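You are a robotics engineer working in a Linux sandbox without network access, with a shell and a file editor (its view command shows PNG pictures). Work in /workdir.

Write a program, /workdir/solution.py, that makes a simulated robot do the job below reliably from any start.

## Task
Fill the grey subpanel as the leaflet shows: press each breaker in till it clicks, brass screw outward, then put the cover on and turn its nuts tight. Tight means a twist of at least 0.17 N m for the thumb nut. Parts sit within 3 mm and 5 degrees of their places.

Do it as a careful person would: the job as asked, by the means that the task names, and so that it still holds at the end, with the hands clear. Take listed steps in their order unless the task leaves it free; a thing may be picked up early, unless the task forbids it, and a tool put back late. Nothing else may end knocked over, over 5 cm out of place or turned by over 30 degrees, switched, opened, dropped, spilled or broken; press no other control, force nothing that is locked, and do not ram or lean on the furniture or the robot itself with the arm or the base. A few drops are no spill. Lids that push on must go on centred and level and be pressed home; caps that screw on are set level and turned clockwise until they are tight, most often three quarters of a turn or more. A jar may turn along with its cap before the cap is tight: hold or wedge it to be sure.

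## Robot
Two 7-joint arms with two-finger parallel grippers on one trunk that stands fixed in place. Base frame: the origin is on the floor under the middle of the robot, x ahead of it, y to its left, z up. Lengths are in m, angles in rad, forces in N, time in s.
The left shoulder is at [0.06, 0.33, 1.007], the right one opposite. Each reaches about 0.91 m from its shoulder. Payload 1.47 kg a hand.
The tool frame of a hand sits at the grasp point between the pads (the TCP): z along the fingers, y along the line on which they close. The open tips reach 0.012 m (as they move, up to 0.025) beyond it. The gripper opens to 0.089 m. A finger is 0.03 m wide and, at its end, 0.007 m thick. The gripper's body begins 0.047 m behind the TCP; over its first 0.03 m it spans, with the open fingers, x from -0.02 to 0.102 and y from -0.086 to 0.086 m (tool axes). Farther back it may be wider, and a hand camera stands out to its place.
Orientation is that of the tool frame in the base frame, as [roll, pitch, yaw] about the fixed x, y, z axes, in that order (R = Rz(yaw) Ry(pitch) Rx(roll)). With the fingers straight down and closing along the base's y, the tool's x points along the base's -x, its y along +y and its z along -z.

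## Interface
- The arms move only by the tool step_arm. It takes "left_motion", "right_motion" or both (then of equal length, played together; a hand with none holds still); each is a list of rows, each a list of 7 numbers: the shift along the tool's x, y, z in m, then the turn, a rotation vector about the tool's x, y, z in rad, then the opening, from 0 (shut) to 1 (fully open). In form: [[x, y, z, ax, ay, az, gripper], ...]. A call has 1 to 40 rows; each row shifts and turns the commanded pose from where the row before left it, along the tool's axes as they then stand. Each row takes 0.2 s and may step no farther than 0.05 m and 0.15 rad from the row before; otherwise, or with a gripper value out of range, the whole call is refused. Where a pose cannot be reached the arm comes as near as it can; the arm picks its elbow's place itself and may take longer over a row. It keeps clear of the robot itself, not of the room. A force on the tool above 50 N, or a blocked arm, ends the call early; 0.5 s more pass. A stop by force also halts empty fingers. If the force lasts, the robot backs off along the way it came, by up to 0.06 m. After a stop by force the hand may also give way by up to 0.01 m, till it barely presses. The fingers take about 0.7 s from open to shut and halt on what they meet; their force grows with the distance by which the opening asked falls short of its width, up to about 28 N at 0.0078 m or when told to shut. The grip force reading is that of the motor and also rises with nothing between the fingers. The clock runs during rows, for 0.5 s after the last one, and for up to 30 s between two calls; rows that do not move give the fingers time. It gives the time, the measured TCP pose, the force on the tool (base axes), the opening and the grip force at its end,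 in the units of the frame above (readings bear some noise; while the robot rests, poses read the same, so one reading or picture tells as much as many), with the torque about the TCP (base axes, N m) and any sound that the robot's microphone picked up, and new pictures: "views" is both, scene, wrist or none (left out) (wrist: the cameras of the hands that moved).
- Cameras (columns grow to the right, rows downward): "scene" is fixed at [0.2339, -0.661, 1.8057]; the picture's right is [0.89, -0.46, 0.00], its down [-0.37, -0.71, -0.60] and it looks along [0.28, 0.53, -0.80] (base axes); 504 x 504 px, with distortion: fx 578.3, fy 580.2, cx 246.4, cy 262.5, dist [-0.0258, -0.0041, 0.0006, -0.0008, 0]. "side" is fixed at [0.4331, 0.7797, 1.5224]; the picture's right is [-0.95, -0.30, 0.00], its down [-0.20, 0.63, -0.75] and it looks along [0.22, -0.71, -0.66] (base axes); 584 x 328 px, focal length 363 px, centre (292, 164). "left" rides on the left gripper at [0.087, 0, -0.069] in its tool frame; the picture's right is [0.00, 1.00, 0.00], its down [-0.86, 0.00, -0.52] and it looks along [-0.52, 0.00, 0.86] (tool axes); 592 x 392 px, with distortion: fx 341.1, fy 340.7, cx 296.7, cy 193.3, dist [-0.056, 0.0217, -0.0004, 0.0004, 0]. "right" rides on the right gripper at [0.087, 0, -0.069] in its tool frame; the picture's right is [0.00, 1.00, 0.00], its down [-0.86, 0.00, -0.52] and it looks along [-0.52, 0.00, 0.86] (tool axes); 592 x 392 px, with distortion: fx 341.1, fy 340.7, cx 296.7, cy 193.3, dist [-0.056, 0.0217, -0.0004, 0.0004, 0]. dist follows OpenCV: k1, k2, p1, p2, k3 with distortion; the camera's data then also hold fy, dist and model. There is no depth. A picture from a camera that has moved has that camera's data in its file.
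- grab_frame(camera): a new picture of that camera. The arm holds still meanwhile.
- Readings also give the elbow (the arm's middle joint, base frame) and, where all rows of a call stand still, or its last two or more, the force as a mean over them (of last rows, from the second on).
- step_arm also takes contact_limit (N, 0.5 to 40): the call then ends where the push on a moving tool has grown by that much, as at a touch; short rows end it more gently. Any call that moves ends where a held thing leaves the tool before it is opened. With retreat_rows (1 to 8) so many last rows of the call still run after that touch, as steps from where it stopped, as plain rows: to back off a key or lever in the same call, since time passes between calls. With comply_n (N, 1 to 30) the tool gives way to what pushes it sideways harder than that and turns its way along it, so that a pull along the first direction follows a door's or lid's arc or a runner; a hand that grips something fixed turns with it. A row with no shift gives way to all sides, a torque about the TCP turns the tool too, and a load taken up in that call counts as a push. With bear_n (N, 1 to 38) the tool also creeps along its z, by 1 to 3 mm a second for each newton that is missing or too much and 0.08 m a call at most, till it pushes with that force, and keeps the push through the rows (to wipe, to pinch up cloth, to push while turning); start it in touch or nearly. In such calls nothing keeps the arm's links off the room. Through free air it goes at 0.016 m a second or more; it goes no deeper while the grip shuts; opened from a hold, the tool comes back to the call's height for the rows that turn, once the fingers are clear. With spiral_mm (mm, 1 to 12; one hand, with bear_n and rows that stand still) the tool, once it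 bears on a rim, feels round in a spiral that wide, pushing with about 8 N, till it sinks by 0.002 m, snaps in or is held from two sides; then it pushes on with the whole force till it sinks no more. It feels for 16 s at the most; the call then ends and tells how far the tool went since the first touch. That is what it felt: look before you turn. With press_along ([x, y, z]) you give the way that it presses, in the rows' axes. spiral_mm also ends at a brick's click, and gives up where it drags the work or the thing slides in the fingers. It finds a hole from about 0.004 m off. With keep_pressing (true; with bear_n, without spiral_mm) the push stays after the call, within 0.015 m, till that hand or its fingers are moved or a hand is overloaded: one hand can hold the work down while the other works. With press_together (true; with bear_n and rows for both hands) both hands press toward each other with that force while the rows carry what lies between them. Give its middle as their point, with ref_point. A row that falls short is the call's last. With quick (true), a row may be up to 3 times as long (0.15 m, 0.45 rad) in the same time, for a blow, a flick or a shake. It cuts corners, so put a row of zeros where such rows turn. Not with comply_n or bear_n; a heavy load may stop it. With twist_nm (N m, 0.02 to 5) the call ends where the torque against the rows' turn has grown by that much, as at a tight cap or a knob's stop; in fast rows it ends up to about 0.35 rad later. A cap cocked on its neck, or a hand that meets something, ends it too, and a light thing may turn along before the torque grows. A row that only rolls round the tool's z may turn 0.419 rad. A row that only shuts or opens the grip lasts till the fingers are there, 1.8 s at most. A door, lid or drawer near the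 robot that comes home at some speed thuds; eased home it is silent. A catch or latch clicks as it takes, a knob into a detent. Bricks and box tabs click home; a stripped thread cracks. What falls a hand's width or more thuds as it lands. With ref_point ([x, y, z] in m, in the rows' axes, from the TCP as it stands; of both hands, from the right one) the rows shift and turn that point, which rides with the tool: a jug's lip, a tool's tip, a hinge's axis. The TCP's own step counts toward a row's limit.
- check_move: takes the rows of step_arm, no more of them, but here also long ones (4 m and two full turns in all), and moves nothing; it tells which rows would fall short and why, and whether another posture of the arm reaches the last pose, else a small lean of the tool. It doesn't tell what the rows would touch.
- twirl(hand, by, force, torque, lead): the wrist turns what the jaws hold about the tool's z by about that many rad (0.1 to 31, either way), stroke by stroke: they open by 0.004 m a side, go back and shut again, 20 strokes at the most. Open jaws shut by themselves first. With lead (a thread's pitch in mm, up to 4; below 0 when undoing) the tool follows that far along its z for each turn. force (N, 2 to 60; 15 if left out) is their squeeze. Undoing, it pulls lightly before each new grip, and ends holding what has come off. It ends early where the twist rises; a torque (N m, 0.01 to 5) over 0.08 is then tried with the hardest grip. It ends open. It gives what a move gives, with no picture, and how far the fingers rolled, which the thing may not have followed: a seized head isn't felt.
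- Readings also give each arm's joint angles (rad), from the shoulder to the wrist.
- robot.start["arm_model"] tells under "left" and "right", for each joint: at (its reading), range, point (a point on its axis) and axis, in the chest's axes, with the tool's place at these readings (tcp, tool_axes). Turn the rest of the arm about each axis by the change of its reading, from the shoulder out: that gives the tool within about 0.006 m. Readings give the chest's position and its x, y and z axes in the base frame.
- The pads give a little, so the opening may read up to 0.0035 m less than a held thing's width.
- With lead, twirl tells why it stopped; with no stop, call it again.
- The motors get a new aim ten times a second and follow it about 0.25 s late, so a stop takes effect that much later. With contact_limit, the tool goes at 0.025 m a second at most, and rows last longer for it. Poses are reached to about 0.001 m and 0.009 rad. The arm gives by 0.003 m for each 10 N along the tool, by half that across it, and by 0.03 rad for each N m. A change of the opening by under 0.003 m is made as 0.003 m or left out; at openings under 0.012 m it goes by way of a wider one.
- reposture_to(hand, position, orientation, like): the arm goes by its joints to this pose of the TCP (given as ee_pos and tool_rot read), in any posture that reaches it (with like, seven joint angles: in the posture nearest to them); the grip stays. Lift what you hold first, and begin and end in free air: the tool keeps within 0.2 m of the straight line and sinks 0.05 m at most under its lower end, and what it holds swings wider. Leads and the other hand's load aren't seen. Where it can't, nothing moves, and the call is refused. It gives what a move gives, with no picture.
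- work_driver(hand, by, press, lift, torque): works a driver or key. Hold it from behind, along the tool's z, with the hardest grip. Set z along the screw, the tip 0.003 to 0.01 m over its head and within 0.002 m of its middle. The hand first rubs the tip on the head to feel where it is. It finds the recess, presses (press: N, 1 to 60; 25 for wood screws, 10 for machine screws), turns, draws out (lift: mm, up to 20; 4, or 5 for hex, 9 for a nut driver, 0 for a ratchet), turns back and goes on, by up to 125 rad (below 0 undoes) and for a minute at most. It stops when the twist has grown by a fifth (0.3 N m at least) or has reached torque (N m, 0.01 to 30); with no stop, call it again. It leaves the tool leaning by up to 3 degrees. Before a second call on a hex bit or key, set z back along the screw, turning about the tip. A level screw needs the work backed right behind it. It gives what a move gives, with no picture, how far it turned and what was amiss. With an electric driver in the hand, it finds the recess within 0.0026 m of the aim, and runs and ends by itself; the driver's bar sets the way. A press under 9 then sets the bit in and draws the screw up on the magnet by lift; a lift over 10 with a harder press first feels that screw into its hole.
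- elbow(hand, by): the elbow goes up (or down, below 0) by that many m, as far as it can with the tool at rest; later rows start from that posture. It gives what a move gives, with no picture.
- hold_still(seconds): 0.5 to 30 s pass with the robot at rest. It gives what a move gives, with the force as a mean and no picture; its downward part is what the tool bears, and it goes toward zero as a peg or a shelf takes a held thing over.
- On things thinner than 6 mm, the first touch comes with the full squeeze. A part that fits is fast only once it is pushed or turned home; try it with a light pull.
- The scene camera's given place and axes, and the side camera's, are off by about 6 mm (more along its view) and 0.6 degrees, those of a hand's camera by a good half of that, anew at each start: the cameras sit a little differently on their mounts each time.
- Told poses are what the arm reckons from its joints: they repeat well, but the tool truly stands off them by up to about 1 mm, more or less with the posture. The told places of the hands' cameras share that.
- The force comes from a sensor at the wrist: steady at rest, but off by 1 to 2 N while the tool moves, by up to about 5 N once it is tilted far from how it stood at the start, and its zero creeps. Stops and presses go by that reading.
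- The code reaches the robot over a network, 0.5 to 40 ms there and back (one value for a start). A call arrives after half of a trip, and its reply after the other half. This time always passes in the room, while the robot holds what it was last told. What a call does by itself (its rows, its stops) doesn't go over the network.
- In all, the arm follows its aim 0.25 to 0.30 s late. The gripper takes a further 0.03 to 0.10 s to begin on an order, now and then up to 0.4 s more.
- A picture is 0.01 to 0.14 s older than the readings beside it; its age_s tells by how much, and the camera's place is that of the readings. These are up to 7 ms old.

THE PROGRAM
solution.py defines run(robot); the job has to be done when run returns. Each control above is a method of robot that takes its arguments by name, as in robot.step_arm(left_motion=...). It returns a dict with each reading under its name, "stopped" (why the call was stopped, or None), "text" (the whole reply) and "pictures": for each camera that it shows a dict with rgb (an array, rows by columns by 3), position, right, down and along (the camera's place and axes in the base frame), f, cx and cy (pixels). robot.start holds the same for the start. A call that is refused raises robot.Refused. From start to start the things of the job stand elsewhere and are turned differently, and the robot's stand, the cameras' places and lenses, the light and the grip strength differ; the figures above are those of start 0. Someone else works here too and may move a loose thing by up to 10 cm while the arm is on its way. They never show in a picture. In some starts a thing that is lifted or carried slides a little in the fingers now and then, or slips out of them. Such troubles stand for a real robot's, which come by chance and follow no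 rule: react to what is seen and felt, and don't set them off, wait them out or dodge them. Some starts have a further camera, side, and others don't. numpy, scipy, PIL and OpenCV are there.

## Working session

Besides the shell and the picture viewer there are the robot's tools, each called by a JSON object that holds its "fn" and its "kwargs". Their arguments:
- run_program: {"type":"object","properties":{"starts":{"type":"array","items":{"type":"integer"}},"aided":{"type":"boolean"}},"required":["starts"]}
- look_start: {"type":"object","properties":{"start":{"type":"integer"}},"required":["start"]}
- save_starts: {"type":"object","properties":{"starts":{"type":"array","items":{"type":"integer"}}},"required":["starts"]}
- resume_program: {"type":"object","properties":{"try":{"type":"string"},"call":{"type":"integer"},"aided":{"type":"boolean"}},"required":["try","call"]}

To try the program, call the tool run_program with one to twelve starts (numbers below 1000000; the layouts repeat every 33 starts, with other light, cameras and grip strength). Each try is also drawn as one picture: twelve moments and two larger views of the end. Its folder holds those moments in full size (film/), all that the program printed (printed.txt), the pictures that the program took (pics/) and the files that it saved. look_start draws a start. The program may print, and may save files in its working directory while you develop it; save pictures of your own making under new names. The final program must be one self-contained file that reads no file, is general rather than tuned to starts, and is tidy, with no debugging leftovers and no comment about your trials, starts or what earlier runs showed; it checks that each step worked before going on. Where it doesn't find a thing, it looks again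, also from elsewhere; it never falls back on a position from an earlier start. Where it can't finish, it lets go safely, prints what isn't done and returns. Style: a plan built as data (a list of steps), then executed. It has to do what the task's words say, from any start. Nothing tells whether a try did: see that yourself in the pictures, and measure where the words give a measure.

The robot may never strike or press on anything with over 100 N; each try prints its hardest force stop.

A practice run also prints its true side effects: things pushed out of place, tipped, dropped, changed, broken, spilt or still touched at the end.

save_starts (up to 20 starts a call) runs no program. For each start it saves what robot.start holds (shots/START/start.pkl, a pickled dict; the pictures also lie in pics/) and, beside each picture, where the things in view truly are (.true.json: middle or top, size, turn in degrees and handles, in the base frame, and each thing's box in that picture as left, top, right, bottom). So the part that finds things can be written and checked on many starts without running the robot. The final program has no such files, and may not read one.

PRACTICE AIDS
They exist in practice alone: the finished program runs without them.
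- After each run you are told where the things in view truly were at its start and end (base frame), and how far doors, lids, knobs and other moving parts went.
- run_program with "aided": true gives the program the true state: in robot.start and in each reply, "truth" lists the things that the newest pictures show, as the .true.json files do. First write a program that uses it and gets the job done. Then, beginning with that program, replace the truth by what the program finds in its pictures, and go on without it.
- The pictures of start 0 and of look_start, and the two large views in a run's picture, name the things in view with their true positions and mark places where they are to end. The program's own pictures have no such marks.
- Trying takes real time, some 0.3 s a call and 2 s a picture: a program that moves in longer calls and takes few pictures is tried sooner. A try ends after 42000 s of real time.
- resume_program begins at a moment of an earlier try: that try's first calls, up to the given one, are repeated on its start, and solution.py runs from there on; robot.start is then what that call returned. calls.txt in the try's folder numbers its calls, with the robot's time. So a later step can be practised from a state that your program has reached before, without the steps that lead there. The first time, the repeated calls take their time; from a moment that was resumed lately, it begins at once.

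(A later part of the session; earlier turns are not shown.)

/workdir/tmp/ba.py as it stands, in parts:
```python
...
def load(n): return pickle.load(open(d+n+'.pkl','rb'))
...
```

```bash
cd /workdir; ls; ls dev tmp runs; cat dev/m0.py
```

```text
dev
pics
runs
shots
solution.py
start0
tmp
dev:
base0.py
base1.py
e1.py
e10.py
e11.py
e12.py
e2.py
e3.py
e4.py
e5.py
e6.py
e7.py
e8.py
e9.py
kin0.py
m0.py

runs:
003_start1
004_start0
005_start0
006_start0
007_start0
008_start0
009_start0
010_start0
011_start0
012_start0
013_start0
014_start132
014_start33
014_start66
014_start99
015_start101
015_start102
015_start103
015_start104
015_start105
015_start106
015_start107
015_start108
016_start101
016_start102
016_start103
016_start104
017_start105
017_start106
017_start107
017_start108

tmp:
a.png
b.png
ba.py
cam.py
efit.py
fitbrk.py
fitcov.py
fitpanel.py
he0.pkl
lib.py
panelpar.pkl
sheet.py
truth.py
v.py
import numpy as np, cv2, pickle, os, time
from scipy.spatial.transform import Rotation
np.set_printoptions(precision=4, suppress=True, linewidth=160)
X, Y, Z = np.eye(3)
FULL = 0.0888
def spin(axis, deg):
    T = np.eye(4); T[:3, :3] = Rotation.from_rotvec(np.radians(deg) * np.asarray(axis)).as_matrix(); return T
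def shift(*xyz):
    T = np.eye(4); T[:3, 3] = np.ravel(xyz); return T
DOWN = spin(X, 180)
inv = np.linalg.inv
def tip(w): return 0.025 - 0.013 * (max(w - 0.014, 0) / 0.075) ** 2.3
def pinch(point, heading, lean, w):
    low = 0.015 * np.clip(lean / 30, -1, 1)
    T = spin(Z, heading) @ spin(Y, -lean) @ DOWN
    p = T[:3, :3] @ [-low, 0, tip(w)]; p[2] = (T[:3, :3] @ [-0.015 * np.sign(lean), 0, tip(w)])[2]
    return shift(np.array(point) - p) @ T
class Arm:
    def __init__(s, robot, h):
        s.robot, s.h = robot, h; s.read(robot.start); s.aim = s.pose; s.opening = s.width
        s.shoulder = np.array([0.06, 0.33 if h == 'left' else -0.33, 1.007])
    def read(s, o):
        h = s.h; s.o = o
        s.pose = shift(o[h + '_ee_pos']); s.pose[:3, :3] = Rotation.from_euler('xyz', o[h + '_tool_rot']).as_matrix()
        s.force = np.array(o[h + '_wrist_force']); s.width = o[h + '_grip_width']; s.q = o[h + '_joint angles']
    def say(s, tag):
        o = s.o; h = s.h
        print(tag, o['clock'], s.pose[:3, 3], 'F', s.force, 'M', o[h + '_moment'], 'w', s.width, o[h + '_grasp_force'], 'q4', s.q[3], str(o['stopped'] or '')[:70], o.get('heard') or '')
    def angles(s, T, roll=0):
        n = np.cross(-Z, T[:3, 2]); tilt = n * np.arctan2(np.linalg.norm(n), -T[2, 2]) / (np.linalg.norm(n) + 1e-12)
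        x = Rotation.from_rotvec(-tilt).apply(T[:3, 0]); w = T[:3, 3] - 0.247 * T[:3, 2] - s.shoulder
        near = np.arctan2(w[1], w[0]) + (roll if s.h == 'left' else -roll)
        return np.array([*tilt[:2], near + (np.arctan2(x[1], x[0]) - near + np.pi) % (2 * np.pi) - np.pi])
    def rows(s, goals, step, ang):
        rows = []; a0 = s.angles(s.aim, s.q[6]); g = min(1, s.opening / FULL)
        for goal in goals:
            a1 = s.angles(goal); p0 = s.aim[:3, 3]; p1 = goal[:3, 3]
            n = int(max(1, np.ceil(np.linalg.norm(p1 - p0) / step), np.ceil((np.linalg.norm((a1 - a0)[:2]) + abs(a1 - a0)[2]) / ang)))
            for t in np.arange(1, n + 1) / n:
                a = np.degrees(a0 + t * (a1 - a0)); T = shift(p0 + t * (p1 - p0)) @ spin([a[0], a[1], 0], 1) @ spin(Z, a[2]) @ DOWN
                D = inv(s.aim) @ T; s.aim = T
                rows.append([*map(float, D[:3, 3]), *map(float, Rotation.from_matrix(D[:3, :3]).as_rotvec()), g])
            a0 = a1
        return rows
    def move(s, *goals, w=None, step=0.045, ang=0.145, still=0, tag=None, **kw):
        if w is not None: s.opening = w
        rows = s.rows(goals, step, ang) + [[0] * 6 + [min(1, s.opening / FULL)]] * still
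        for k in range(0, len(rows), 40):
            s.read(s.robot.step_arm(**{s.h + '_motion': rows[k:k + 40]}, **kw))
            if s.o['stopped']: s.aim = s.pose; s.say('STOP'); break
        else:
            if tag: s.say(tag)
        return s.o
    def by(s, d, **kw): return s.move(shift(d) @ s.aim, **kw)
    def grip(s, w, tag=None): return s.move(w=w, still=1, tag=tag)
    def settle(s, goal, log=False):
        for k in range(4):
            D = inv(s.pose) @ goal; e = np.linalg.norm(D[:3, 3]); a = Rotation.from_matrix(D[:3, :3]).magnitude()
            if log: print('   settle', ((goal - s.pose)[:3, 3] * 1000).round(1), round(a, 4))
            if (e < 0.0005 and a < 0.005) or k == 3: break
            s.aim = s.pose; s.move(goal)
        s.aim = goal
    def pic(s, name=None):
        o = s.robot.grab_frame(camera=s.h); p = dict(o['pictures'][s.h]); p['tool'] = s.pose; p['truth'] = o.get('truth')
        if name: pickle.dump(p, open(name + '.pkl', 'wb'))
        return o.get('truth')
def up(T, d): return shift(0, 0, d) @ T
```

```bash
cd /workdir; cat dev/e12.py; cat tmp/cam.py; cat tmp/efit.py
```

```text
def run(robot):
    import sys; sys.stdout=open('log.txt','w',buffering=1)
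    seed=int(os.getcwd().split('start')[-1]); rng=np.random.default_rng(seed)
    A={h:Arm(robot,h) for h in('left','right')}
    truth=list(robot.start['truth'])
    cov=[t for t in truth if 'cover' in t['name']]
    P=shift(0.7148,-0.0202,0.74)
    def frame(t): return shift(t['centre'][0],t['centre'][1],0.74)@spin(Z,t['yaw']-90)
    def near(T,name,c): return min([u for u in T if u['name']==name],key=lambda u:np.linalg.norm(np.subtract(u['centre'],c)),default=None)
    jobs=[('left','main',-1,1.5,15),('left','double',1,3.5,25),('left','double',1,7.5,35),('right','red',1,2,30),('right','red',1,6,20),('right','red',-1,3,25),('right','red',-1,4,25),('right','blue',1,1,33),('right','blue',-1,5,25),('right','blue',-1,7,25),('right','blue',-1,8,25),('right','white',1,5,20),('right','white',-1,6,25)]
    last=None
    for n,(h,name,row,k,lean) in enumerate(jobs):
        a=A[h]
        if last and last!=h: A[last].move(pinch((0.45,0.42,1.0),0,0,0.04))
        last=h
        c=[t for t in truth if t['name'].startswith(name)]
        if not c: continue
        t=min(c,key=lambda t:t['centre'][0])
        if row>0 and t['centre'][0]+0.247*np.sin(np.radians(lean))>0.765: print('TOOFAR',t); continue
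        truth.remove(t); W=0.05 if h=='left' else 0.025
        if row<0 and t['centre'][0]>0.8: lean=33
        G=pinch((-0.006 if row>0 else 0.0,0,0.0642-0.024),0 if row>0 else 180,lean,W)
        B=frame(t); print('JOB',n,h,t['name'],t['centre'],t['yaw'],row,k,lean)
        a.move(up(B@G,0.10),w=W+0.009); a.move(up(B@G,0.04)); print('   q',a.q,a.o[h+'_elbow'],np.abs(a.pose-a.aim).max().round(4))
        a.pic('pre%d'%n); t2=near(a.o['truth'],t['name'],t['centre'])
        if np.abs(a.pose-a.aim).max()>0.02: print('UNREACHED'); a.aim=a.pose; a.by(Z*0.05); continue
        a.settle(up(B@G,0.04))
        if a.move(B@G,step=0.01,contact_limit=8)['stopped']: print('BLOCKED'); a.by(Z*0.08); continue
        a.grip(0,tag='grip'); Gm=inv(B)@a.pose
        a.by(Z*0.03,step=0.008)
        if a.width<0.02: print('LOST'); a.by(Z*0.06); continue
        a.by(Z*0.07)
        S_=P@shift(row*0.0393,(4.5-k)*0.0254,0.0113)@spin(Z,0 if row>0 else 180)
        a.move(up(S_@G,0.09),tag='carried'); T=a.pic('held%d'%n); c=a.pose@inv(Gm)@[0,0,0.0355,1]
        t3=near(T,t['name'],c[:3]); d=t3['centre']-c[:3]; print('   in hand',(d*1000).round(1),t3['yaw'],t3['tilt'])
        if a.width<0.02: print('LOST'); continue
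        off=np.array([rng.choice([-2.2,-1.5,-0.8,0,0.8,1.5,2.2])*0.001*row,0])
        goal=shift(*off,0)@S_@Gm
        a.move(up(goal,0.072)); a.settle(up(goal,0.072)); a.pic('hover%d'%n)
        a.move(up(goal,0.028),step=0.01,contact_limit=6)
        if not a.o['stopped']: a.settle(up(goal,0.028)); a.move(up(goal,-0.006),step=0.005,contact_limit=4)
        c=S_@[0,0,0.0355,1]; t4=near(a.o['truth'],t['name'],c[:3]); pre=((a.pose@inv(Gm)@[0,0,0,1])-S_[:,3])[:3]*1000*[row,1,1]
        a.grip(W+0.006); t5=near(a.o['truth'],t['name'],c[:3])
        print('   DROP off',off[0]*1000*row,'actual',pre.round(1),'truth',((t4['centre']-c[:3])*1000*[row,1,1]).round(1),t4['tilt'],'->',((t5['centre']-c[:3])*1000*[row,1,1]).round(1),t5['tilt'],a.o.get('heard'))
        g=S_@pinch((0.0,0,0.0642),0 if row>0 else 180,lean,0) if row<0 else S_@pinch((-0.006,0,0.0642),0,lean,0)
        a.by(Z*0.05); a.pic('post%d'%n); t5=near(a.o['truth'],t['name'],c[:3])
        if t5['tilt']>3 or t5['centre'][2]>0.789: print('   NOTSEATED',t5); a.by(Z*0.04); continue
        a.move(up(g,0.012),w=0,still=1); f0=a.force
        a.move(up(g,-0.01),step=0.004,contact_limit=3); p0=a.pose[:3,3]; rad=(p0-a.shoulder)*[1,1,0]; rad/=np.linalg.norm(rad); start=a.aim; ff=[0.0,0.15,0.3][n%3]
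        for j in range(12):
            f=a.force-f0; o=a.by(-Z*0.005-rad*0.005*ff+f*[1,1,0]*0.0002*(j>0))
            print('      push',ff,((a.pose[:3,3]-p0)*1000).round(1),(a.force-f0).round(1),((a.aim-start)[:3,3]*1000).round(1),o.get('heard') or '')
            if o.get('heard') or a.force[2]-f0[2]>40 or o['stopped']: break
        print('   PUSHED',j,o.get('heard'),(a.force-f0).round(1))
        a.move(up(g,0.01),up(g,0.06),tag='   clear')
    sys.stdout=sys.__stdout__
import numpy as np, cv2, pickle
class Cam:
    def __init__(s,p):
        s.rgb=p.get('rgb'); s.pos=np.array(p['position'],float)
        s.R=np.array([p['right'],p['down'],p['along']],float)
        u,_,vt=np.linalg.svd(s.R); s.R=u@vt
        s.K=np.array([[p['f'],0,p['cx']],[0,p.get('fy',p['f']),p['cy']],[0,0,1.]])
        s.dist=np.array(p.get('dist',np.zeros(5)),float)
    def proj(s,P):
        P=np.asarray(P,float); q=(P-s.pos)@s.R.T
        x=q[...,0]/q[...,2]; y=q[...,1]/q[...,2]; r2=x*x+y*y
        k1,k2,p1,p2,k3=s.dist; g=1+r2*(k1+r2*(k2+r2*k3))
        xd=x*g+2*p1*x*y+p2*(r2+2*x*x); yd=y*g+p1*(r2+2*y*y)+2*p2*x*y
        return np.stack([s.K[0,0]*xd+s.K[0,2],s.K[1,1]*yd+s.K[1,2]],-1)
    def ray(s,uv):
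        uv=np.asarray(uv,float).reshape(-1,1,2)
        n=cv2.undistortPoints(uv,s.K,s.dist).reshape(-1,2)
        return np.c_[n,np.ones(len(n))]@s.R
    def onz(s,uv,z):
        d=s.ray(uv); return s.pos+d*((z-s.pos[2])/d[:,2])[:,None]
def tri(cams,uvs):
    A=np.zeros((3,3)); b=np.zeros(3)
    for c,uv in zip(cams,uvs):
        d=c.ray(uv)[0]; d/=np.linalg.norm(d); M=np.eye(3)-np.outer(d,d); A+=M; b+=M@c.pos
    return np.linalg.solve(A,b)
def start(i): return pickle.load(open(f'/workdir/shots/{i}/start.pkl','rb'))
def warp(c,o,ex,ey,w,h):
    g=np.array(o)+np.arange(w)[None,:,None]*np.array(ex)+np.arange(h)[:,None,None]*np.array(ey)
    uv=c.proj(g).astype(np.float32)
    return cv2.remap(c.rgb,uv[...,0],uv[...,1],cv2.INTER_CUBIC)
def save(name,rgb): cv2.imwrite(name,np.ascontiguousarray(rgb[...,::-1]))
from ba import *
from scipy.spatial import ConvexHull
import itertools
def boxpts(x0,x1,y0,y1,z0,z1,c=0,ct=None):
    # chamfer c on upright edges, ct on top edges
    ct=c if ct is None else ct
    if c==0 and ct==0: return np.array(list(itertools.product((x0,x1),(y0,y1),(z0,z1))),float)
    P=[]
    for (x,sx),(y,sy) in itertools.product(((x0,1),(x1,-1)),((y0,1),(y1,-1))):
        for z in (z0,z1-ct):
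            P+=[(x+sx*c,y,z)]+([(x,y+sy*c,z)] if c else [])
        if ct: P.append((x+sx*ct,y+sy*ct,z1))
    return np.array(P,float)
def topo(P):
    h=ConvexHull(P); E=[]
    for i,(sm,nb) in enumerate(zip(h.simplices,h.neighbors)):
        for k in range(3):
            j=nb[k]
            if j>i and h.equations[i,:3]@h.equations[j,:3]<0.995: E.append((sm[(k+1)%3],sm[(k+2)%3],h.equations[i,:3],h.equations[j,:3]))
    return E,np.unique(h.equations.round(7),axis=0)
def hidden(P,eye,eqs,eps=0.0001):
    out=np.zeros(len(P),bool); D=eye-P
    for eq in eqs:
        a=P@eq[:,:3].T+eq[:,3]+eps; b=D@eq[:,:3].T
        t=-a/np.where(np.abs(b)<1e-12,1e-12,b)
        t0=np.where(b<0,t,0).max(1).clip(0); t1=np.where(b>=0,t,1).min(1).clip(None,1)
        out|=t0<t1
    return out
def samples(solids,step=0.002,margin=0.001):
    """index pairs into the stacked vertices, t"""
    I=[];J=[];T=[];N=[];eqs=[];o=0
    for P in solids:
        E,eq=topo(P); eqs.append(eq)
        for a,b,n1,n2 in E:
            L=np.linalg.norm(P[a]-P[b])
            if L<0.004: continue
            t=np.linspace(margin/L,1-margin/L,max(2,int(L/step)))
            I+=[a+o]*len(t);J+=[b+o]*len(t);T+=list(t); N+=[(n1,n2)]*len(t)
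        o+=len(P)
    return np.array(I),np.array(J),np.array(T)[:,None],np.array(N),eqs
def fingers(uv):
    u=np.abs(uv[:,0]-296); v=uv[:,1]
    return (v>240)&(u>100)&(u<200+(v-240)*0.7)
def search(c,P,T,reach):
    if not hasattr(c,'f'): c.f=cv2.GaussianBlur(c.rgb.astype(np.float32),(0,0),0.6)
    uv=c.proj(P); t=c.proj(P+T*1e-4)-uv; t/=np.linalg.norm(t,axis=1)[:,None]+1e-12; n=t[:,::-1]*[1,-1]
    s=np.arange(-reach-1,reach+1.01,0.5)
    prof=0
    for k in(-1.5,0,1.5):
        g=(uv[:,None]+t[:,None]*k+n[:,None]*s[None,:,None]).astype(np.float32)
        prof=prof+cv2.remap(c.f,g[...,0],g[...,1],cv2.INTER_CUBIC,borderMode=cv2.BORDER_REPLICATE)/3
    G=np.linalg.norm(prof[:,2:]-prof[:,:-2],axis=2); s=s[1:-1]
    pk=(G[:,1:-1]>=G[:,2:])&(G[:,1:-1]>G[:,:-2])
    k=(np.sqrt(G[:,1:-1])*pk*np.exp(-(s[1:-1]/reach)**2)).argmax(1)+1; r=np.arange(len(P))
    a,b,e=G[r,k-1],G[r,k],G[r,k+1]
    off=s[k]+0.25*(a-e)/np.minimum(a-2*b+e,-1e-6)
    ok=pk[r,k-1]&(b>4)&(uv[:,0]>4)&(uv[:,0]<587)&(uv[:,1]>4)&(uv[:,1]<387)&~fingers(uv)
    return n,(n*uv).sum(1)+off,ok,b
def Rz(a): return Rot.from_euler('z',a).as_matrix()
def draw(c,P,s=3):
    im=cv2.resize(c.rgb,None,fx=s,fy=s,interpolation=cv2.INTER_CUBIC)
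    for u in c.proj(P): 
        if np.abs(u).max()<2000: cv2.circle(im,tuple(((u+.5)*s-.5).round().astype(int)),2,(255,0,255),-1)
    return im
def pfit(build,par,obs,reaches=(4,3,2,1.5,1.5),fixed=(),prior=None,step=0.002):
    """obs: list of (cam getter(par), pose getter(par))"""
    par=dict(par); keys=[k for k in par if k not in fixed]; p0=dict(par)
    for reach in reaches:
        S=build(par); I,J,T,N,eqs=samples(S,step); V=np.vstack(S); P=V[I]*(1-T)+V[J]*T; D=V[J]-V[I]; D/=np.linalg.norm(D,axis=1)[:,None]
        M=[]
        for cg,pg in obs:
            c=cg(par); R,t=pg(par); eye=R.T@(c.pos-t)
            k=np.flatnonzero(~hidden(P+[0,0,0],eye,eqs)&(P[:,2]>0.0005)&((P@R.T+t-c.pos)@c.R[2]>0.04))
            n,dd,ok,b=search(c,P[k]@R.T+t,D[k]@R.T,reach)
            M.append((k[ok],n[ok],dd[ok],np.minimum(b[ok]/20,1)))
        def res(x):
            q=dict(par); q.update(zip(keys,x)); V=np.vstack(build(q)); P=V[I]*(1-T)+V[J]*T; o=[]
            for (cg,pg),(k,n,dd,w) in zip(obs,M):
                R,t=pg(q); o.append(w*((cg(q).proj(P[k]@R.T+t)*n).sum(1)-dd))
            o.append([(q[k]-p0[k])*(prior or {}).get(k,0.05) for k in keys])
            return np.concatenate(o)
        r=least_squares(res,[par[k] for k in keys],loss='cauchy',f_scale=max(0.3,reach/4),diff_step=None,max_nfev=8)
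        par.update(zip(keys,r.x)); print(reach,len(r.fun),np.median(np.abs(r.fun)).round(3))
    return par,[(cg(par),P[m[0]]@pg(par)[0].T+pg(par)[1]) for (cg,pg),m in zip(obs,M)]
```

```bash
cd /workdir; cat tmp/fitpanel.py; cat tmp/fitbrk.py; cat tmp/fitcov.py; cat tmp/ba.py; cat tmp/v.py; cat dev/e6.py; cat dev/e9.py
```

```text
from efit import *
import copy
def build(p):
    S=[]; pt=p['pitch']
    for k in range(8):
        y=(k-3.5)*pt; S.append(boxpts(-p['tl'],p['tl'],y-p['tw'],y+p['tw'],p['bz']-1,p['bz']+0.2))
    S.append(boxpts(-p['bx'],p['bx'],-p['by'],p['by'],-5,p['bz']))
    for sg in(-1,1):
        for k in range(9):
            y=(k-4)*pt
            S.append(np.array([(sg*x,y+dy,z) for x in(p['bx']-2,p['a0']+1.5) for dy,z in((-p['rw'],-5),(p['rw'],-5),(-p['rw'],p['rz']),(p['rw'],p['rz']),(0,p['rt']))]))
        S.append(np.array([(sg*x,y,z) for y in(-p['ry'],p['ry']) for x,z in((p['a0'],-5),(p['a1'],-5),(p['a0'],p['rat']),(p['a1'],p['rat']))]))
        S.append(boxpts(*sorted((sg*p['wx'],sg*(p['wx']-p['wt']))),-p['wy'],p['wy'],-5,p['wz']))
        S.append(boxpts(-p['wx']+0.3,p['wx']-0.3,*sorted((sg*p['wy'],sg*(p['wy']-p['wt']))),-5,p['wz']))
        for s2 in(-1,1):
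            S.append(boxpts(*sorted((sg*p['gx'],sg*(p['wx']-1))),*sorted((s2*p['gy'],s2*(p['wy']-1))),p['gz']-p['gt'],p['gz']))
    S.append(boxpts(-p['wx']+1,p['wx']-1,-p['wy']+1,p['wy']-1,-5,p['fz']))
    return [s/1000 for s in S]
par=dict(pitch=25.4,tl=15,tw=6.4,bz=22.5,bx=16.6,by=103,a0=77,a1=83,a2=78,ry=103,rw=1.7,rz=19,rt=21,raz=21,rat=21.5,wx=110,wy=135,wt=2,wz=62,gx=83,gy=108,gz=61.5,gt=3,fz=8,X=714.8,Y=-20.3,A=0)
X=pickle.load(open('he0.pkl','rb'))
names=['r%02d'%i for i in range(9)]+['l%02d'%i for i in range(7)]
obs=[]
for h in 'rl':
    for i in range(6): par[h+str(i)]=X[h][i]*(1000 if i<3 else 200)
for n in names:
    c0=Cam(load(n)); c0.f=cv2.GaussianBlur(c0.rgb.astype(np.float32),(0,0),0.6)
    def cg(p,c0=c0,h=n[0]):
        c=copy.copy(c0); x=np.array([p[h+str(i)] for i in range(6)])
        c.pos=c.pos+c.R.T@x[:3]/1000; c.R=Rot.from_rotvec(x[3:]/200).as_matrix().T@c.R; return c
    obs.append((cg,lambda p:(Rz(p['A']/100),np.array([p['X'],p['Y'],740])/1000)))
if __name__=='__main__':
    par,vis=pfit(build,par,obs,step=0.006,reaches=(3,2,2,1.5,1.5,1.2),prior={k:0.5 for k in par})
    print({k:round(float(v),2) for k,v in par.items()}); pickle.dump(par,open('panelpar.pkl','wb'))
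    save('a.png',np.hstack([draw(*vis[2])[100:700,400:1300],draw(*vis[5])[300:900,:900]]))
from efit import *
import copy
pp=pickle.load(open('panelpar.pkl','rb'))
def cam(n):
    c=Cam(load(n)); x=np.array([pp[n[0]+str(i)] for i in range(6)])
    c.pos=c.pos+c.R.T@x[:3]/1000; c.R=Rot.from_rotvec(x[3:]/200).as_matrix().T@c.R; return c
def build(p):
    S=[boxpts(p['f0'],p['f1'],-p['fw'],p['fw'],0,p['fz']+1),boxpts(-p['L'],p['L'],-p['w'],p['w'],p['fz'],p['sz']),
       boxpts(p['n0'],p['n1'],-p['nw'],p['nw'],p['sz']-1,p['nz'],0,p['c']),boxpts(p['t0'],p['t1'],-p['tw'],p['tw'],p['nz']-1,p['tz'],0,1)]
    return [s/1000 for s in S]
if __name__=='__main__':
  ims=[]
  for par,B,names in [(dict(f0=-22,f1=37,fw=10.5,fz=13,L=38,w=12.4,sz=53,n0=-20,n1=21,nw=12,nz=65,c=1,t0=6,t1=14,tw=7,tz=71),[(689,-301,180),(657,-460,171),(630,-189,176),(605,-249,178),(563,-304,169)],['r%02d'%i for i in range(9,17)]),
    (dict(f0=-22,f1=37,fw=23.2,fz=13,L=38,w=25.1,sz=53,n0=-20,n1=21,nw=24.7,nz=65,c=1,t0=6,t1=14,tw=20,tz=71),[(583,282,183),(580,187,143),(563,383,173)],['l07','l08','l09','l10','l14'])]:
    obs=[]; C=[cam(n) for n in names]
    for i,b in enumerate(B):
        par.update({f'X{i}':b[0],f'Y{i}':b[1],f'A{i}':b[2]})
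        for c in C: obs.append((lambda p,c=c:c,lambda p,i=i:(Rz(np.radians(p[f'A{i}'])),np.array([p[f'X{i}'],p[f'Y{i}'],740])/1000)))
    par,vis=pfit(build,par,obs,reaches=(5,4,3,2,2,1.5,1.5),prior={k:0.3 for k in par},step=0.003)
    print({k:round(float(v),2) for k,v in par.items()})
    ims.append(draw(*vis[3 if len(ims) else 11])[330:930,450:1350] if not len(ims) else draw(*vis[1])[300:900,450:1350])
  save('b.png',np.hstack(ims))
from fitbrk import *
import ba
def cyl(x,y,r,z0,z1,n=10):
    a=np.arange(n)*2*np.pi/n; r=r/np.cos(np.pi/n)**0.6
    return np.array([(x+r*np.cos(t),y+r*np.sin(t),z) for t in a for z in (z0,z1)])
def build(p):
    z0,z1=14,p['z']
    S=[boxpts(-p['c'],p['c'],-p['Ly'],p['Ly'],z0,z1)]
    for s in(-1,1):
        S.append(boxpts(*sorted((s*p['o'],s*p['Lx'])),-p['Ly'],p['Ly'],z0,z1))
        S.append(boxpts(-p['Lx'],p['Lx'],*sorted((s*p['wy'],s*p['Ly'])),z0,z1))
        S.append(boxpts(-p['pw'],p['pw'],*sorted((s*p['p0'],s*p['p1'])),z1-1,p['h0']+1))
    S.append(boxpts(-p['hw'],p['hw'],-p['hl'],p['hl'],p['h0'],p['h1'],0,1.5))
    S.append(boxpts(p['y0'],p['y1'],-p['yl'],p['yl'],z1-1,z1+.1))
    return [s/1000 for s in S]
par=dict(z=16,c=17,o=61,Lx=110,Ly=135,wy=103,pw=5,p0=30,p1=40,h0=30,h1=40,hw=6,hl=45,y0=-98,y1=-76,yl=55,X=770,Y=302,A=0)
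C=[cam(n) for n in ('l14','l15','l10','l09','l08','l07','l06','l00')]
c=Cam(pickle.load(open('/workdir/runs/004_start0/cov1.pkl','rb')))
for nm in('cov1','brk3'):
    c=Cam(pickle.load(open(f'/workdir/runs/004_start0/{nm}.pkl','rb'))); x=np.array([pp['l'+str(i)] for i in range(6)])
    c.pos=c.pos+c.R.T@x[:3]/1000; c.R=Rot.from_rotvec(x[3:]/200).as_matrix().T@c.R; C.append(c)
obs=[(lambda p,c=c:c,lambda p:(Rz(p['A']/100),np.array([p['X'],p['Y'],740])/1000)) for c in C]
par,vis=pfit(build,par,obs,reaches=(6,5,4,3,2,2,1.5,1.5),prior={k:0.3 for k in par},step=0.003)
print({k:round(float(v),2) for k,v in par.items()})
a=draw(*vis[8],s=2)[100:600,200:1100]; b=draw(*vis[9],s=2)[480:784,200:1100]
s=1/8000
def patch(c,p): 
    im=warp(c,np.array(p)+[0.016,0.016,0],(0,-s,0),(-s,0,0),256,256).copy()
    for k in range(0,256,16): cv2.line(im,(k,0),(k,6 if k!=128 else 256),(255,0,0)); cv2.line(im,(0,k),(6 if k!=128 else 256,k),(255,0,0))
    return im
z=0.74+par['z']/1000
row=[patch(C[0],(0.77-0.096,0.302+0.121,z)),patch(C[6],(0.77+0.096,0.302-0.121,z)),patch(C[5],(0.77-0.096,0.302-0.121,z)),patch(cam('l06'),(0.715+0.096,-0.02+0.121,0.8025)),patch(cam('r08'),(0.715-0.096,-0.02-0.121,0.8025)),patch(cam('l05'),(0.551,0.018,0.755)),patch(cam('l05'),(0.538,0.06,0.755))]
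# studs from the side
def side(c,p):
    d=np.array(p)-c.pos; d[2]=0; d/=np.linalg.norm(d); ex=np.cross(d,[0,0,1])
    im=warp(c,np.array(p)-ex*0.016+[0,0,0.028],ex*s,(0,0,-s),256,256).copy()
    for k in range(0,256,16): cv2.line(im,(k,0),(k,6 if k!=128 else 256),(255,0,0)); cv2.line(im,(0,k),(6 if k!=224 else 256,k),(255,0,0))
    return im
row2=[side(cam('r03'),(0.619,-0.141,0.8025)),side(cam('r01'),(0.619,0.101,0.8025)),side(cam('r01'),(0.811,-0.141,0.8025)),side(cam('l03'),(0.619,0.101,0.8025)),side(cam('r04'),(0.811,-0.141,0.8025)),side(cam('r11'),(0.5625,-0.19,0.74)),side(cam('l10'),(0.538,0.06,0.74))]
top=np.hstack([a,np.vstack([b,np.zeros((196,900,3),np.uint8)])])[:,:1792]
save('a.png',np.vstack([top,np.hstack(row),np.hstack(row2)]))
from sheet import *
from scipy.optimize import least_squares
from scipy.spatial.transform import Rotation as Rot
np.set_printoptions(precision=4,suppress=True,linewidth=150)
d='/workdir/runs/005_start0/'
def load(n): return pickle.load(open(d+n+'.pkl','rb'))
def corr(p,x):
    c=Cam(p); c.pos=c.pos+c.R.T@x[:3]; c.R=Rot.from_rotvec(x[3:]).as_matrix().T@c.R; return c
if __name__=='__main__':
  out={}
  for h,names in (('r',['r%02d'%i for i in range(17)]),('l',['l%02d'%i for i in list(range(11))+[14,15]])):
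    P=[load(n) for n in names]; C=[Cam(p) for p in P]
    sift=cv2.SIFT_create(contrastThreshold=0.015,enable_precise_upscale=True)
    F=[sift.detectAndCompute(cv2.cvtColor(p['rgb'],cv2.COLOR_RGB2GRAY),None) for p in P]
    M=[]
    for i in range(len(P)):
        for j in range(i):
            m=cv2.BFMatcher().knnMatch(F[i][1],F[j][1],k=2)
            m=[a for a,b in m if a.distance<0.8*b.distance]
            if len(m)<5: continue
            u=np.array([F[i][0][a.queryIdx].pt for a in m]); v=np.array([F[j][0][a.trainIdx].pt for a in m])
            M.append((i,j,u,v))
    def res(x,M,full=False):
        C=[corr(p,x) for p in P]; o=[]
        for i,j,u,v in M:
            a=C[i].ray(u); b=C[j].ray(v); n=np.cross(a,b); s=np.linalg.norm(n,axis=1); t=C[j].pos-C[i].pos
            la=np.einsum('ij,ij->i',np.cross(t,b),n)/s**2
            e=n@t/s
            z=C[i].pos[2]+la*a[:,2]
            o.append((e,z,s) if full else e*1000)
        return o if full else np.concatenate(o)
    x=np.zeros(6)
    for thr in (0.008,0.003,0.0015):
        M2=[]
        for (i,j,u,v),(e,z,s) in zip(M,res(x,M,True)):
            k=(np.abs(e)<thr)&(z>0.73)&(z<0.83)&(s>0.1)
            if k.any(): M2.append((i,j,u[k],v[k]))
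        r=least_squares(res,x,args=(M2,),loss='cauchy',f_scale=0.4,x_scale=[1e-3]*3+[3e-3]*3); x=r.x
        print(h,len(r.fun),np.median(np.abs(r.fun)),x[:3]*1000,np.degrees(x[3:]))
    out[h]=x
  pickle.dump(out,open('he0.pkl','wb'))
import sys
from sheet import *
d=sys.argv[1]; cols=int(sys.argv[2]); ims=[lab(cv2.resize(pickle.load(open(f'{d}/{n}.pkl','rb'))['rgb'],(592,392)),n) for n in sys.argv[3:]]
sheet(ims,cols,'a.png')
def run(robot):
    b=X(robot); h='left'
    R=tool(-90,20)
    def cp(x,y,z):   # lower pad corner below the bar
        return np.array([x,y,z])-R@[-0.015,0,0.0247]
    p=cp(0.770,0.302+0.004,0.74+0.022)
    b.rep(h,p+UP*0.08,R); b.grip(h,0.034); b.pic(h,'c0')
    b.mv(h,p,R,tag='down',contact_limit=8); b.trim(h,p,R); b.pic(h,'c1')
    b.grip(h,0,tag='grip'); b.by(h,UP*0.01,step=0.005,still=3,tag='lift'); b.pic(h,'c2')
    b.by(h,UP*0.10,step=0.02,still=3,tag='lift2'); o=b.pic(h,'c3'); print([t for t in o['truth'] if 'cover' in t['name']])
    q=p+[0.715-0.770,-0.020-0.302,0.0625-0.014]
    b.mv(h,q+UP*0.06,R,step=0.02,still=3,tag='over'); b.mv(h,q+UP*0.02,R); b.trim(h,q+UP*0.02,R); b.say(h,'trimmed',b.last);o=b.pic(h,'c4'); print([t for t in o['truth'] if 'cover' in t['name']])
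    b.pic('scene','s4')
    b.by(h,-UP*0.03,step=0.003,contact_limit=5,tag='lower'); print(q); o=b.pic(h,'c5'); print([t for t in o['truth'] if 'cover' in t['name']])
    b.grip(h,0.034); b.by(h,UP*0.08); o=b.pic(h,'c6'); print([t for t in o['truth'] if 'cover' in t['name']])
    R=tool(-25,0)
    p=np.array([0.538,0.060,0.74+0.003+0.0247])
    b.mv(h,p+UP*0.12,R,g=0.036/0.0888); b.pic(h,'n0'); b.mv(h,p+UP*0.02); b.trim(h,p+UP*0.02,R); b.by(h,-UP*0.02,contact_limit=5,tag='at nut'); b.pic(h,'n1')
    b.grip(h,0,tag='grip nut'); b.by(h,UP*0.11,still=3,tag='lift nut'); o=b.pic(h,'n2'); print([t for t in o['truth'] if 'nut' in t['name']])
    q=np.array([0.715-0.0955,-0.020+0.120,p[2]+0.0765])
    b.mv(h,q+UP*0.03); b.mv(h,q+UP*0.006); b.trim(h,q+UP*0.006,R); b.pic(h,'n3')
    b.by(h,-UP*0.02,step=0.002,contact_limit=3,tag='set nut'); print(q); o=b.pic(h,'n4'); print([t for t in o['truth'] if 'nut' in t['name']])
def run(robot):
    t0=time.time()
    b=X(robot); h='left'
    R=tool(-90,20)
    def cp(x,y,z): return np.array([x,y,z])-R@[-0.015,0,0.0247]
    p=cp(0.770,0.302+0.004,0.74+0.022)
    b.rep(h,p+UP*0.08,R); b.grip(h,0.034)
    b.mv(h,p+UP*0.01,R); b.mv(h,p,R); b.trim(h,p,R)
    b.grip(h,0,tag='grip'); b.by(h,UP*0.11,step=0.02)
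    q=p+[0.715-0.770,-0.020-0.302,0.0625-0.014]
    b.mv(h,q+UP*0.06,R); b.mv(h,q+UP*0.02,R); b.trim(h,q+UP*0.02,R)
    b.by(h,-UP*0.03,step=0.003,contact_limit=5,tag='lower'); print(q)
    b.grip(h,0.034); b.by(h,UP*0.08)
    def nut():
        o=b.pic(h,'t'); print('   ',[(t['centre'],t['yaw'],t['tilt']) for t in o['truth'] if 'nut' in t['name'] and t['centre'][2]>0.8])
    def at(x,y,z,hd):
        R=tool(hd,31); return np.array([x,y,z])-R@[-0.012,0,0.0247],R
    p,R=at(0.551,0.018,0.7435,-17)
    b.mv(h,p+UP*0.14,R,g=0.036/0.0888); b.mv(h,p+UP*0.02); b.trim(h,p+UP*0.02,R); b.by(h,-UP*0.02,contact_limit=5,tag='at nut')
    b.grip(h,0,tag='grip nut'); b.by(h,UP*0.13); b.pic(h,'n2')
    sx,sy=0.715+0.0955,0.1
    q,R=at(sx,sy,0.7435+0.0765,33)
    b.mv(h,q+UP*0.05,R); b.mv(h,q+UP*0.006); b.trim(h,q+UP*0.006,R); b.pic(h,'n3')
    b.by(h,-UP*0.02,step=0.002,contact_limit=3,tag='set nut'); print(q); nut()
    z=0.7435+0.0765+b.pose(h)[0][2]-q[2]
    off=b.cmd[h][0]-b.pose(h)[0]; print(off); off=off*0
    def arc(h0,h1,z,g,n):
        rows=[]; p0,R0=b.cmd[h]
        for hd in np.linspace(h0,h1,n+1)[1:]:
            p,R=at(sx,sy,z,hd); rows.append([*map(float,R0.T@(p-p0)),*map(float,Rot.from_matrix(R0.T@R).as_rotvec()),g]); p0,R0=p,R
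        b.cmd[h]=(p0,R0); b.g[h]=g; return rows
    z-=0.001
    for k in range(27):
        o=b.upd(robot.step_arm(left_motion=arc(33,-67,z,0,12))); b.say(h,'cw%d'%k,o)
        if k<3 or k>20 or k%5==0: nut()
        z=max(z-0.00028,0.8085)
        rows=[[0,0,0,0,0,0,0.4]]+arc(-67,33,z,0.4,5)+[[0,0,0,0,0,0,0.4]]*2+[[0,0,0,0,0,0,0]]
        o=b.upd(robot.step_arm(left_motion=rows,quick=True)); b.say(h,'  back',o)
    b.grip(h,0.036); b.by(h,UP*0.05); print('real',time.time()-t0)
```

View /workdir/start0/pics/000_scene.png

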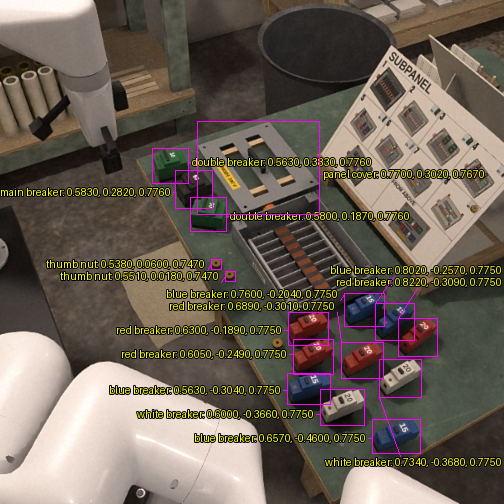

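```bash
cd /workdir/tmp; python3 v.py ../runs/005_start0 3 r00 r03 r09 r11 r13 l00 l07 l10 l14; cp a.png b.png; python3 v.py ../runs/017_start107 3 pre0 held0 hover0 post0 pre5 hover5 post5 hover9 post9; cat sheet.py; cat panelpar.pkl | head -c 0; python3 -c "
import pickle;print({k:round(float(v),2) for k,v in pickle.load(open('panelpar.pkl','rb')).items()})"
```

```text
import sys,glob,os
from cam import *
def sheet(ims,cols,name,scale=1):
    ims=[cv2.resize(np.ascontiguousarray(i),None,fx=scale,fy=scale,interpolation=cv2.INTER_CUBIC if scale>1 else cv2.INTER_AREA) for i in ims]
    while len(ims)%cols: ims.append(ims[0]*0)
    save(name,np.vstack([np.hstack(ims[r:r+cols]) for r in range(0,len(ims),cols)]))
def lab(im,t):
    im=np.ascontiguousarray(im).copy(); cv2.putText(im,t,(5,22),0,0.8,(255,255,0),2); return im
{'pitch': 25.36, 'tl': 14.99, 'tw': 6.39, 'bz': 22.65, 'bx': 16.65, 'by': 102.88, 'a0': 77.93, 'a1': 84.11, 'a2': 78.0, 'ry': 103.85, 'rw': 1.76, 'rz': 18.46, 'rt': 22.67, 'raz': 21.0, 'rat': 20.9, 'wx': 109.94, 'wy': 134.98, 'wt': 3.01, 'wz': 62.46, 'gx': 82.57, 'gy': 107.59, 'gz': 63.72, 'gt': 3.57, 'fz': 8.0, 'X': 714.65, 'Y': -20.26, 'A': -0.15, 'r0': 0.92, 'r1': -1.29, 'r2': 9.97, 'r3': -1.06, 'r4': -0.26, 'r5': 0.84, 'l0': -3.06, 'l1': 1.11, 'l2': 3.37, 'l3': -1.33, 'l4': -1.26, 'l5': 0.68}
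```

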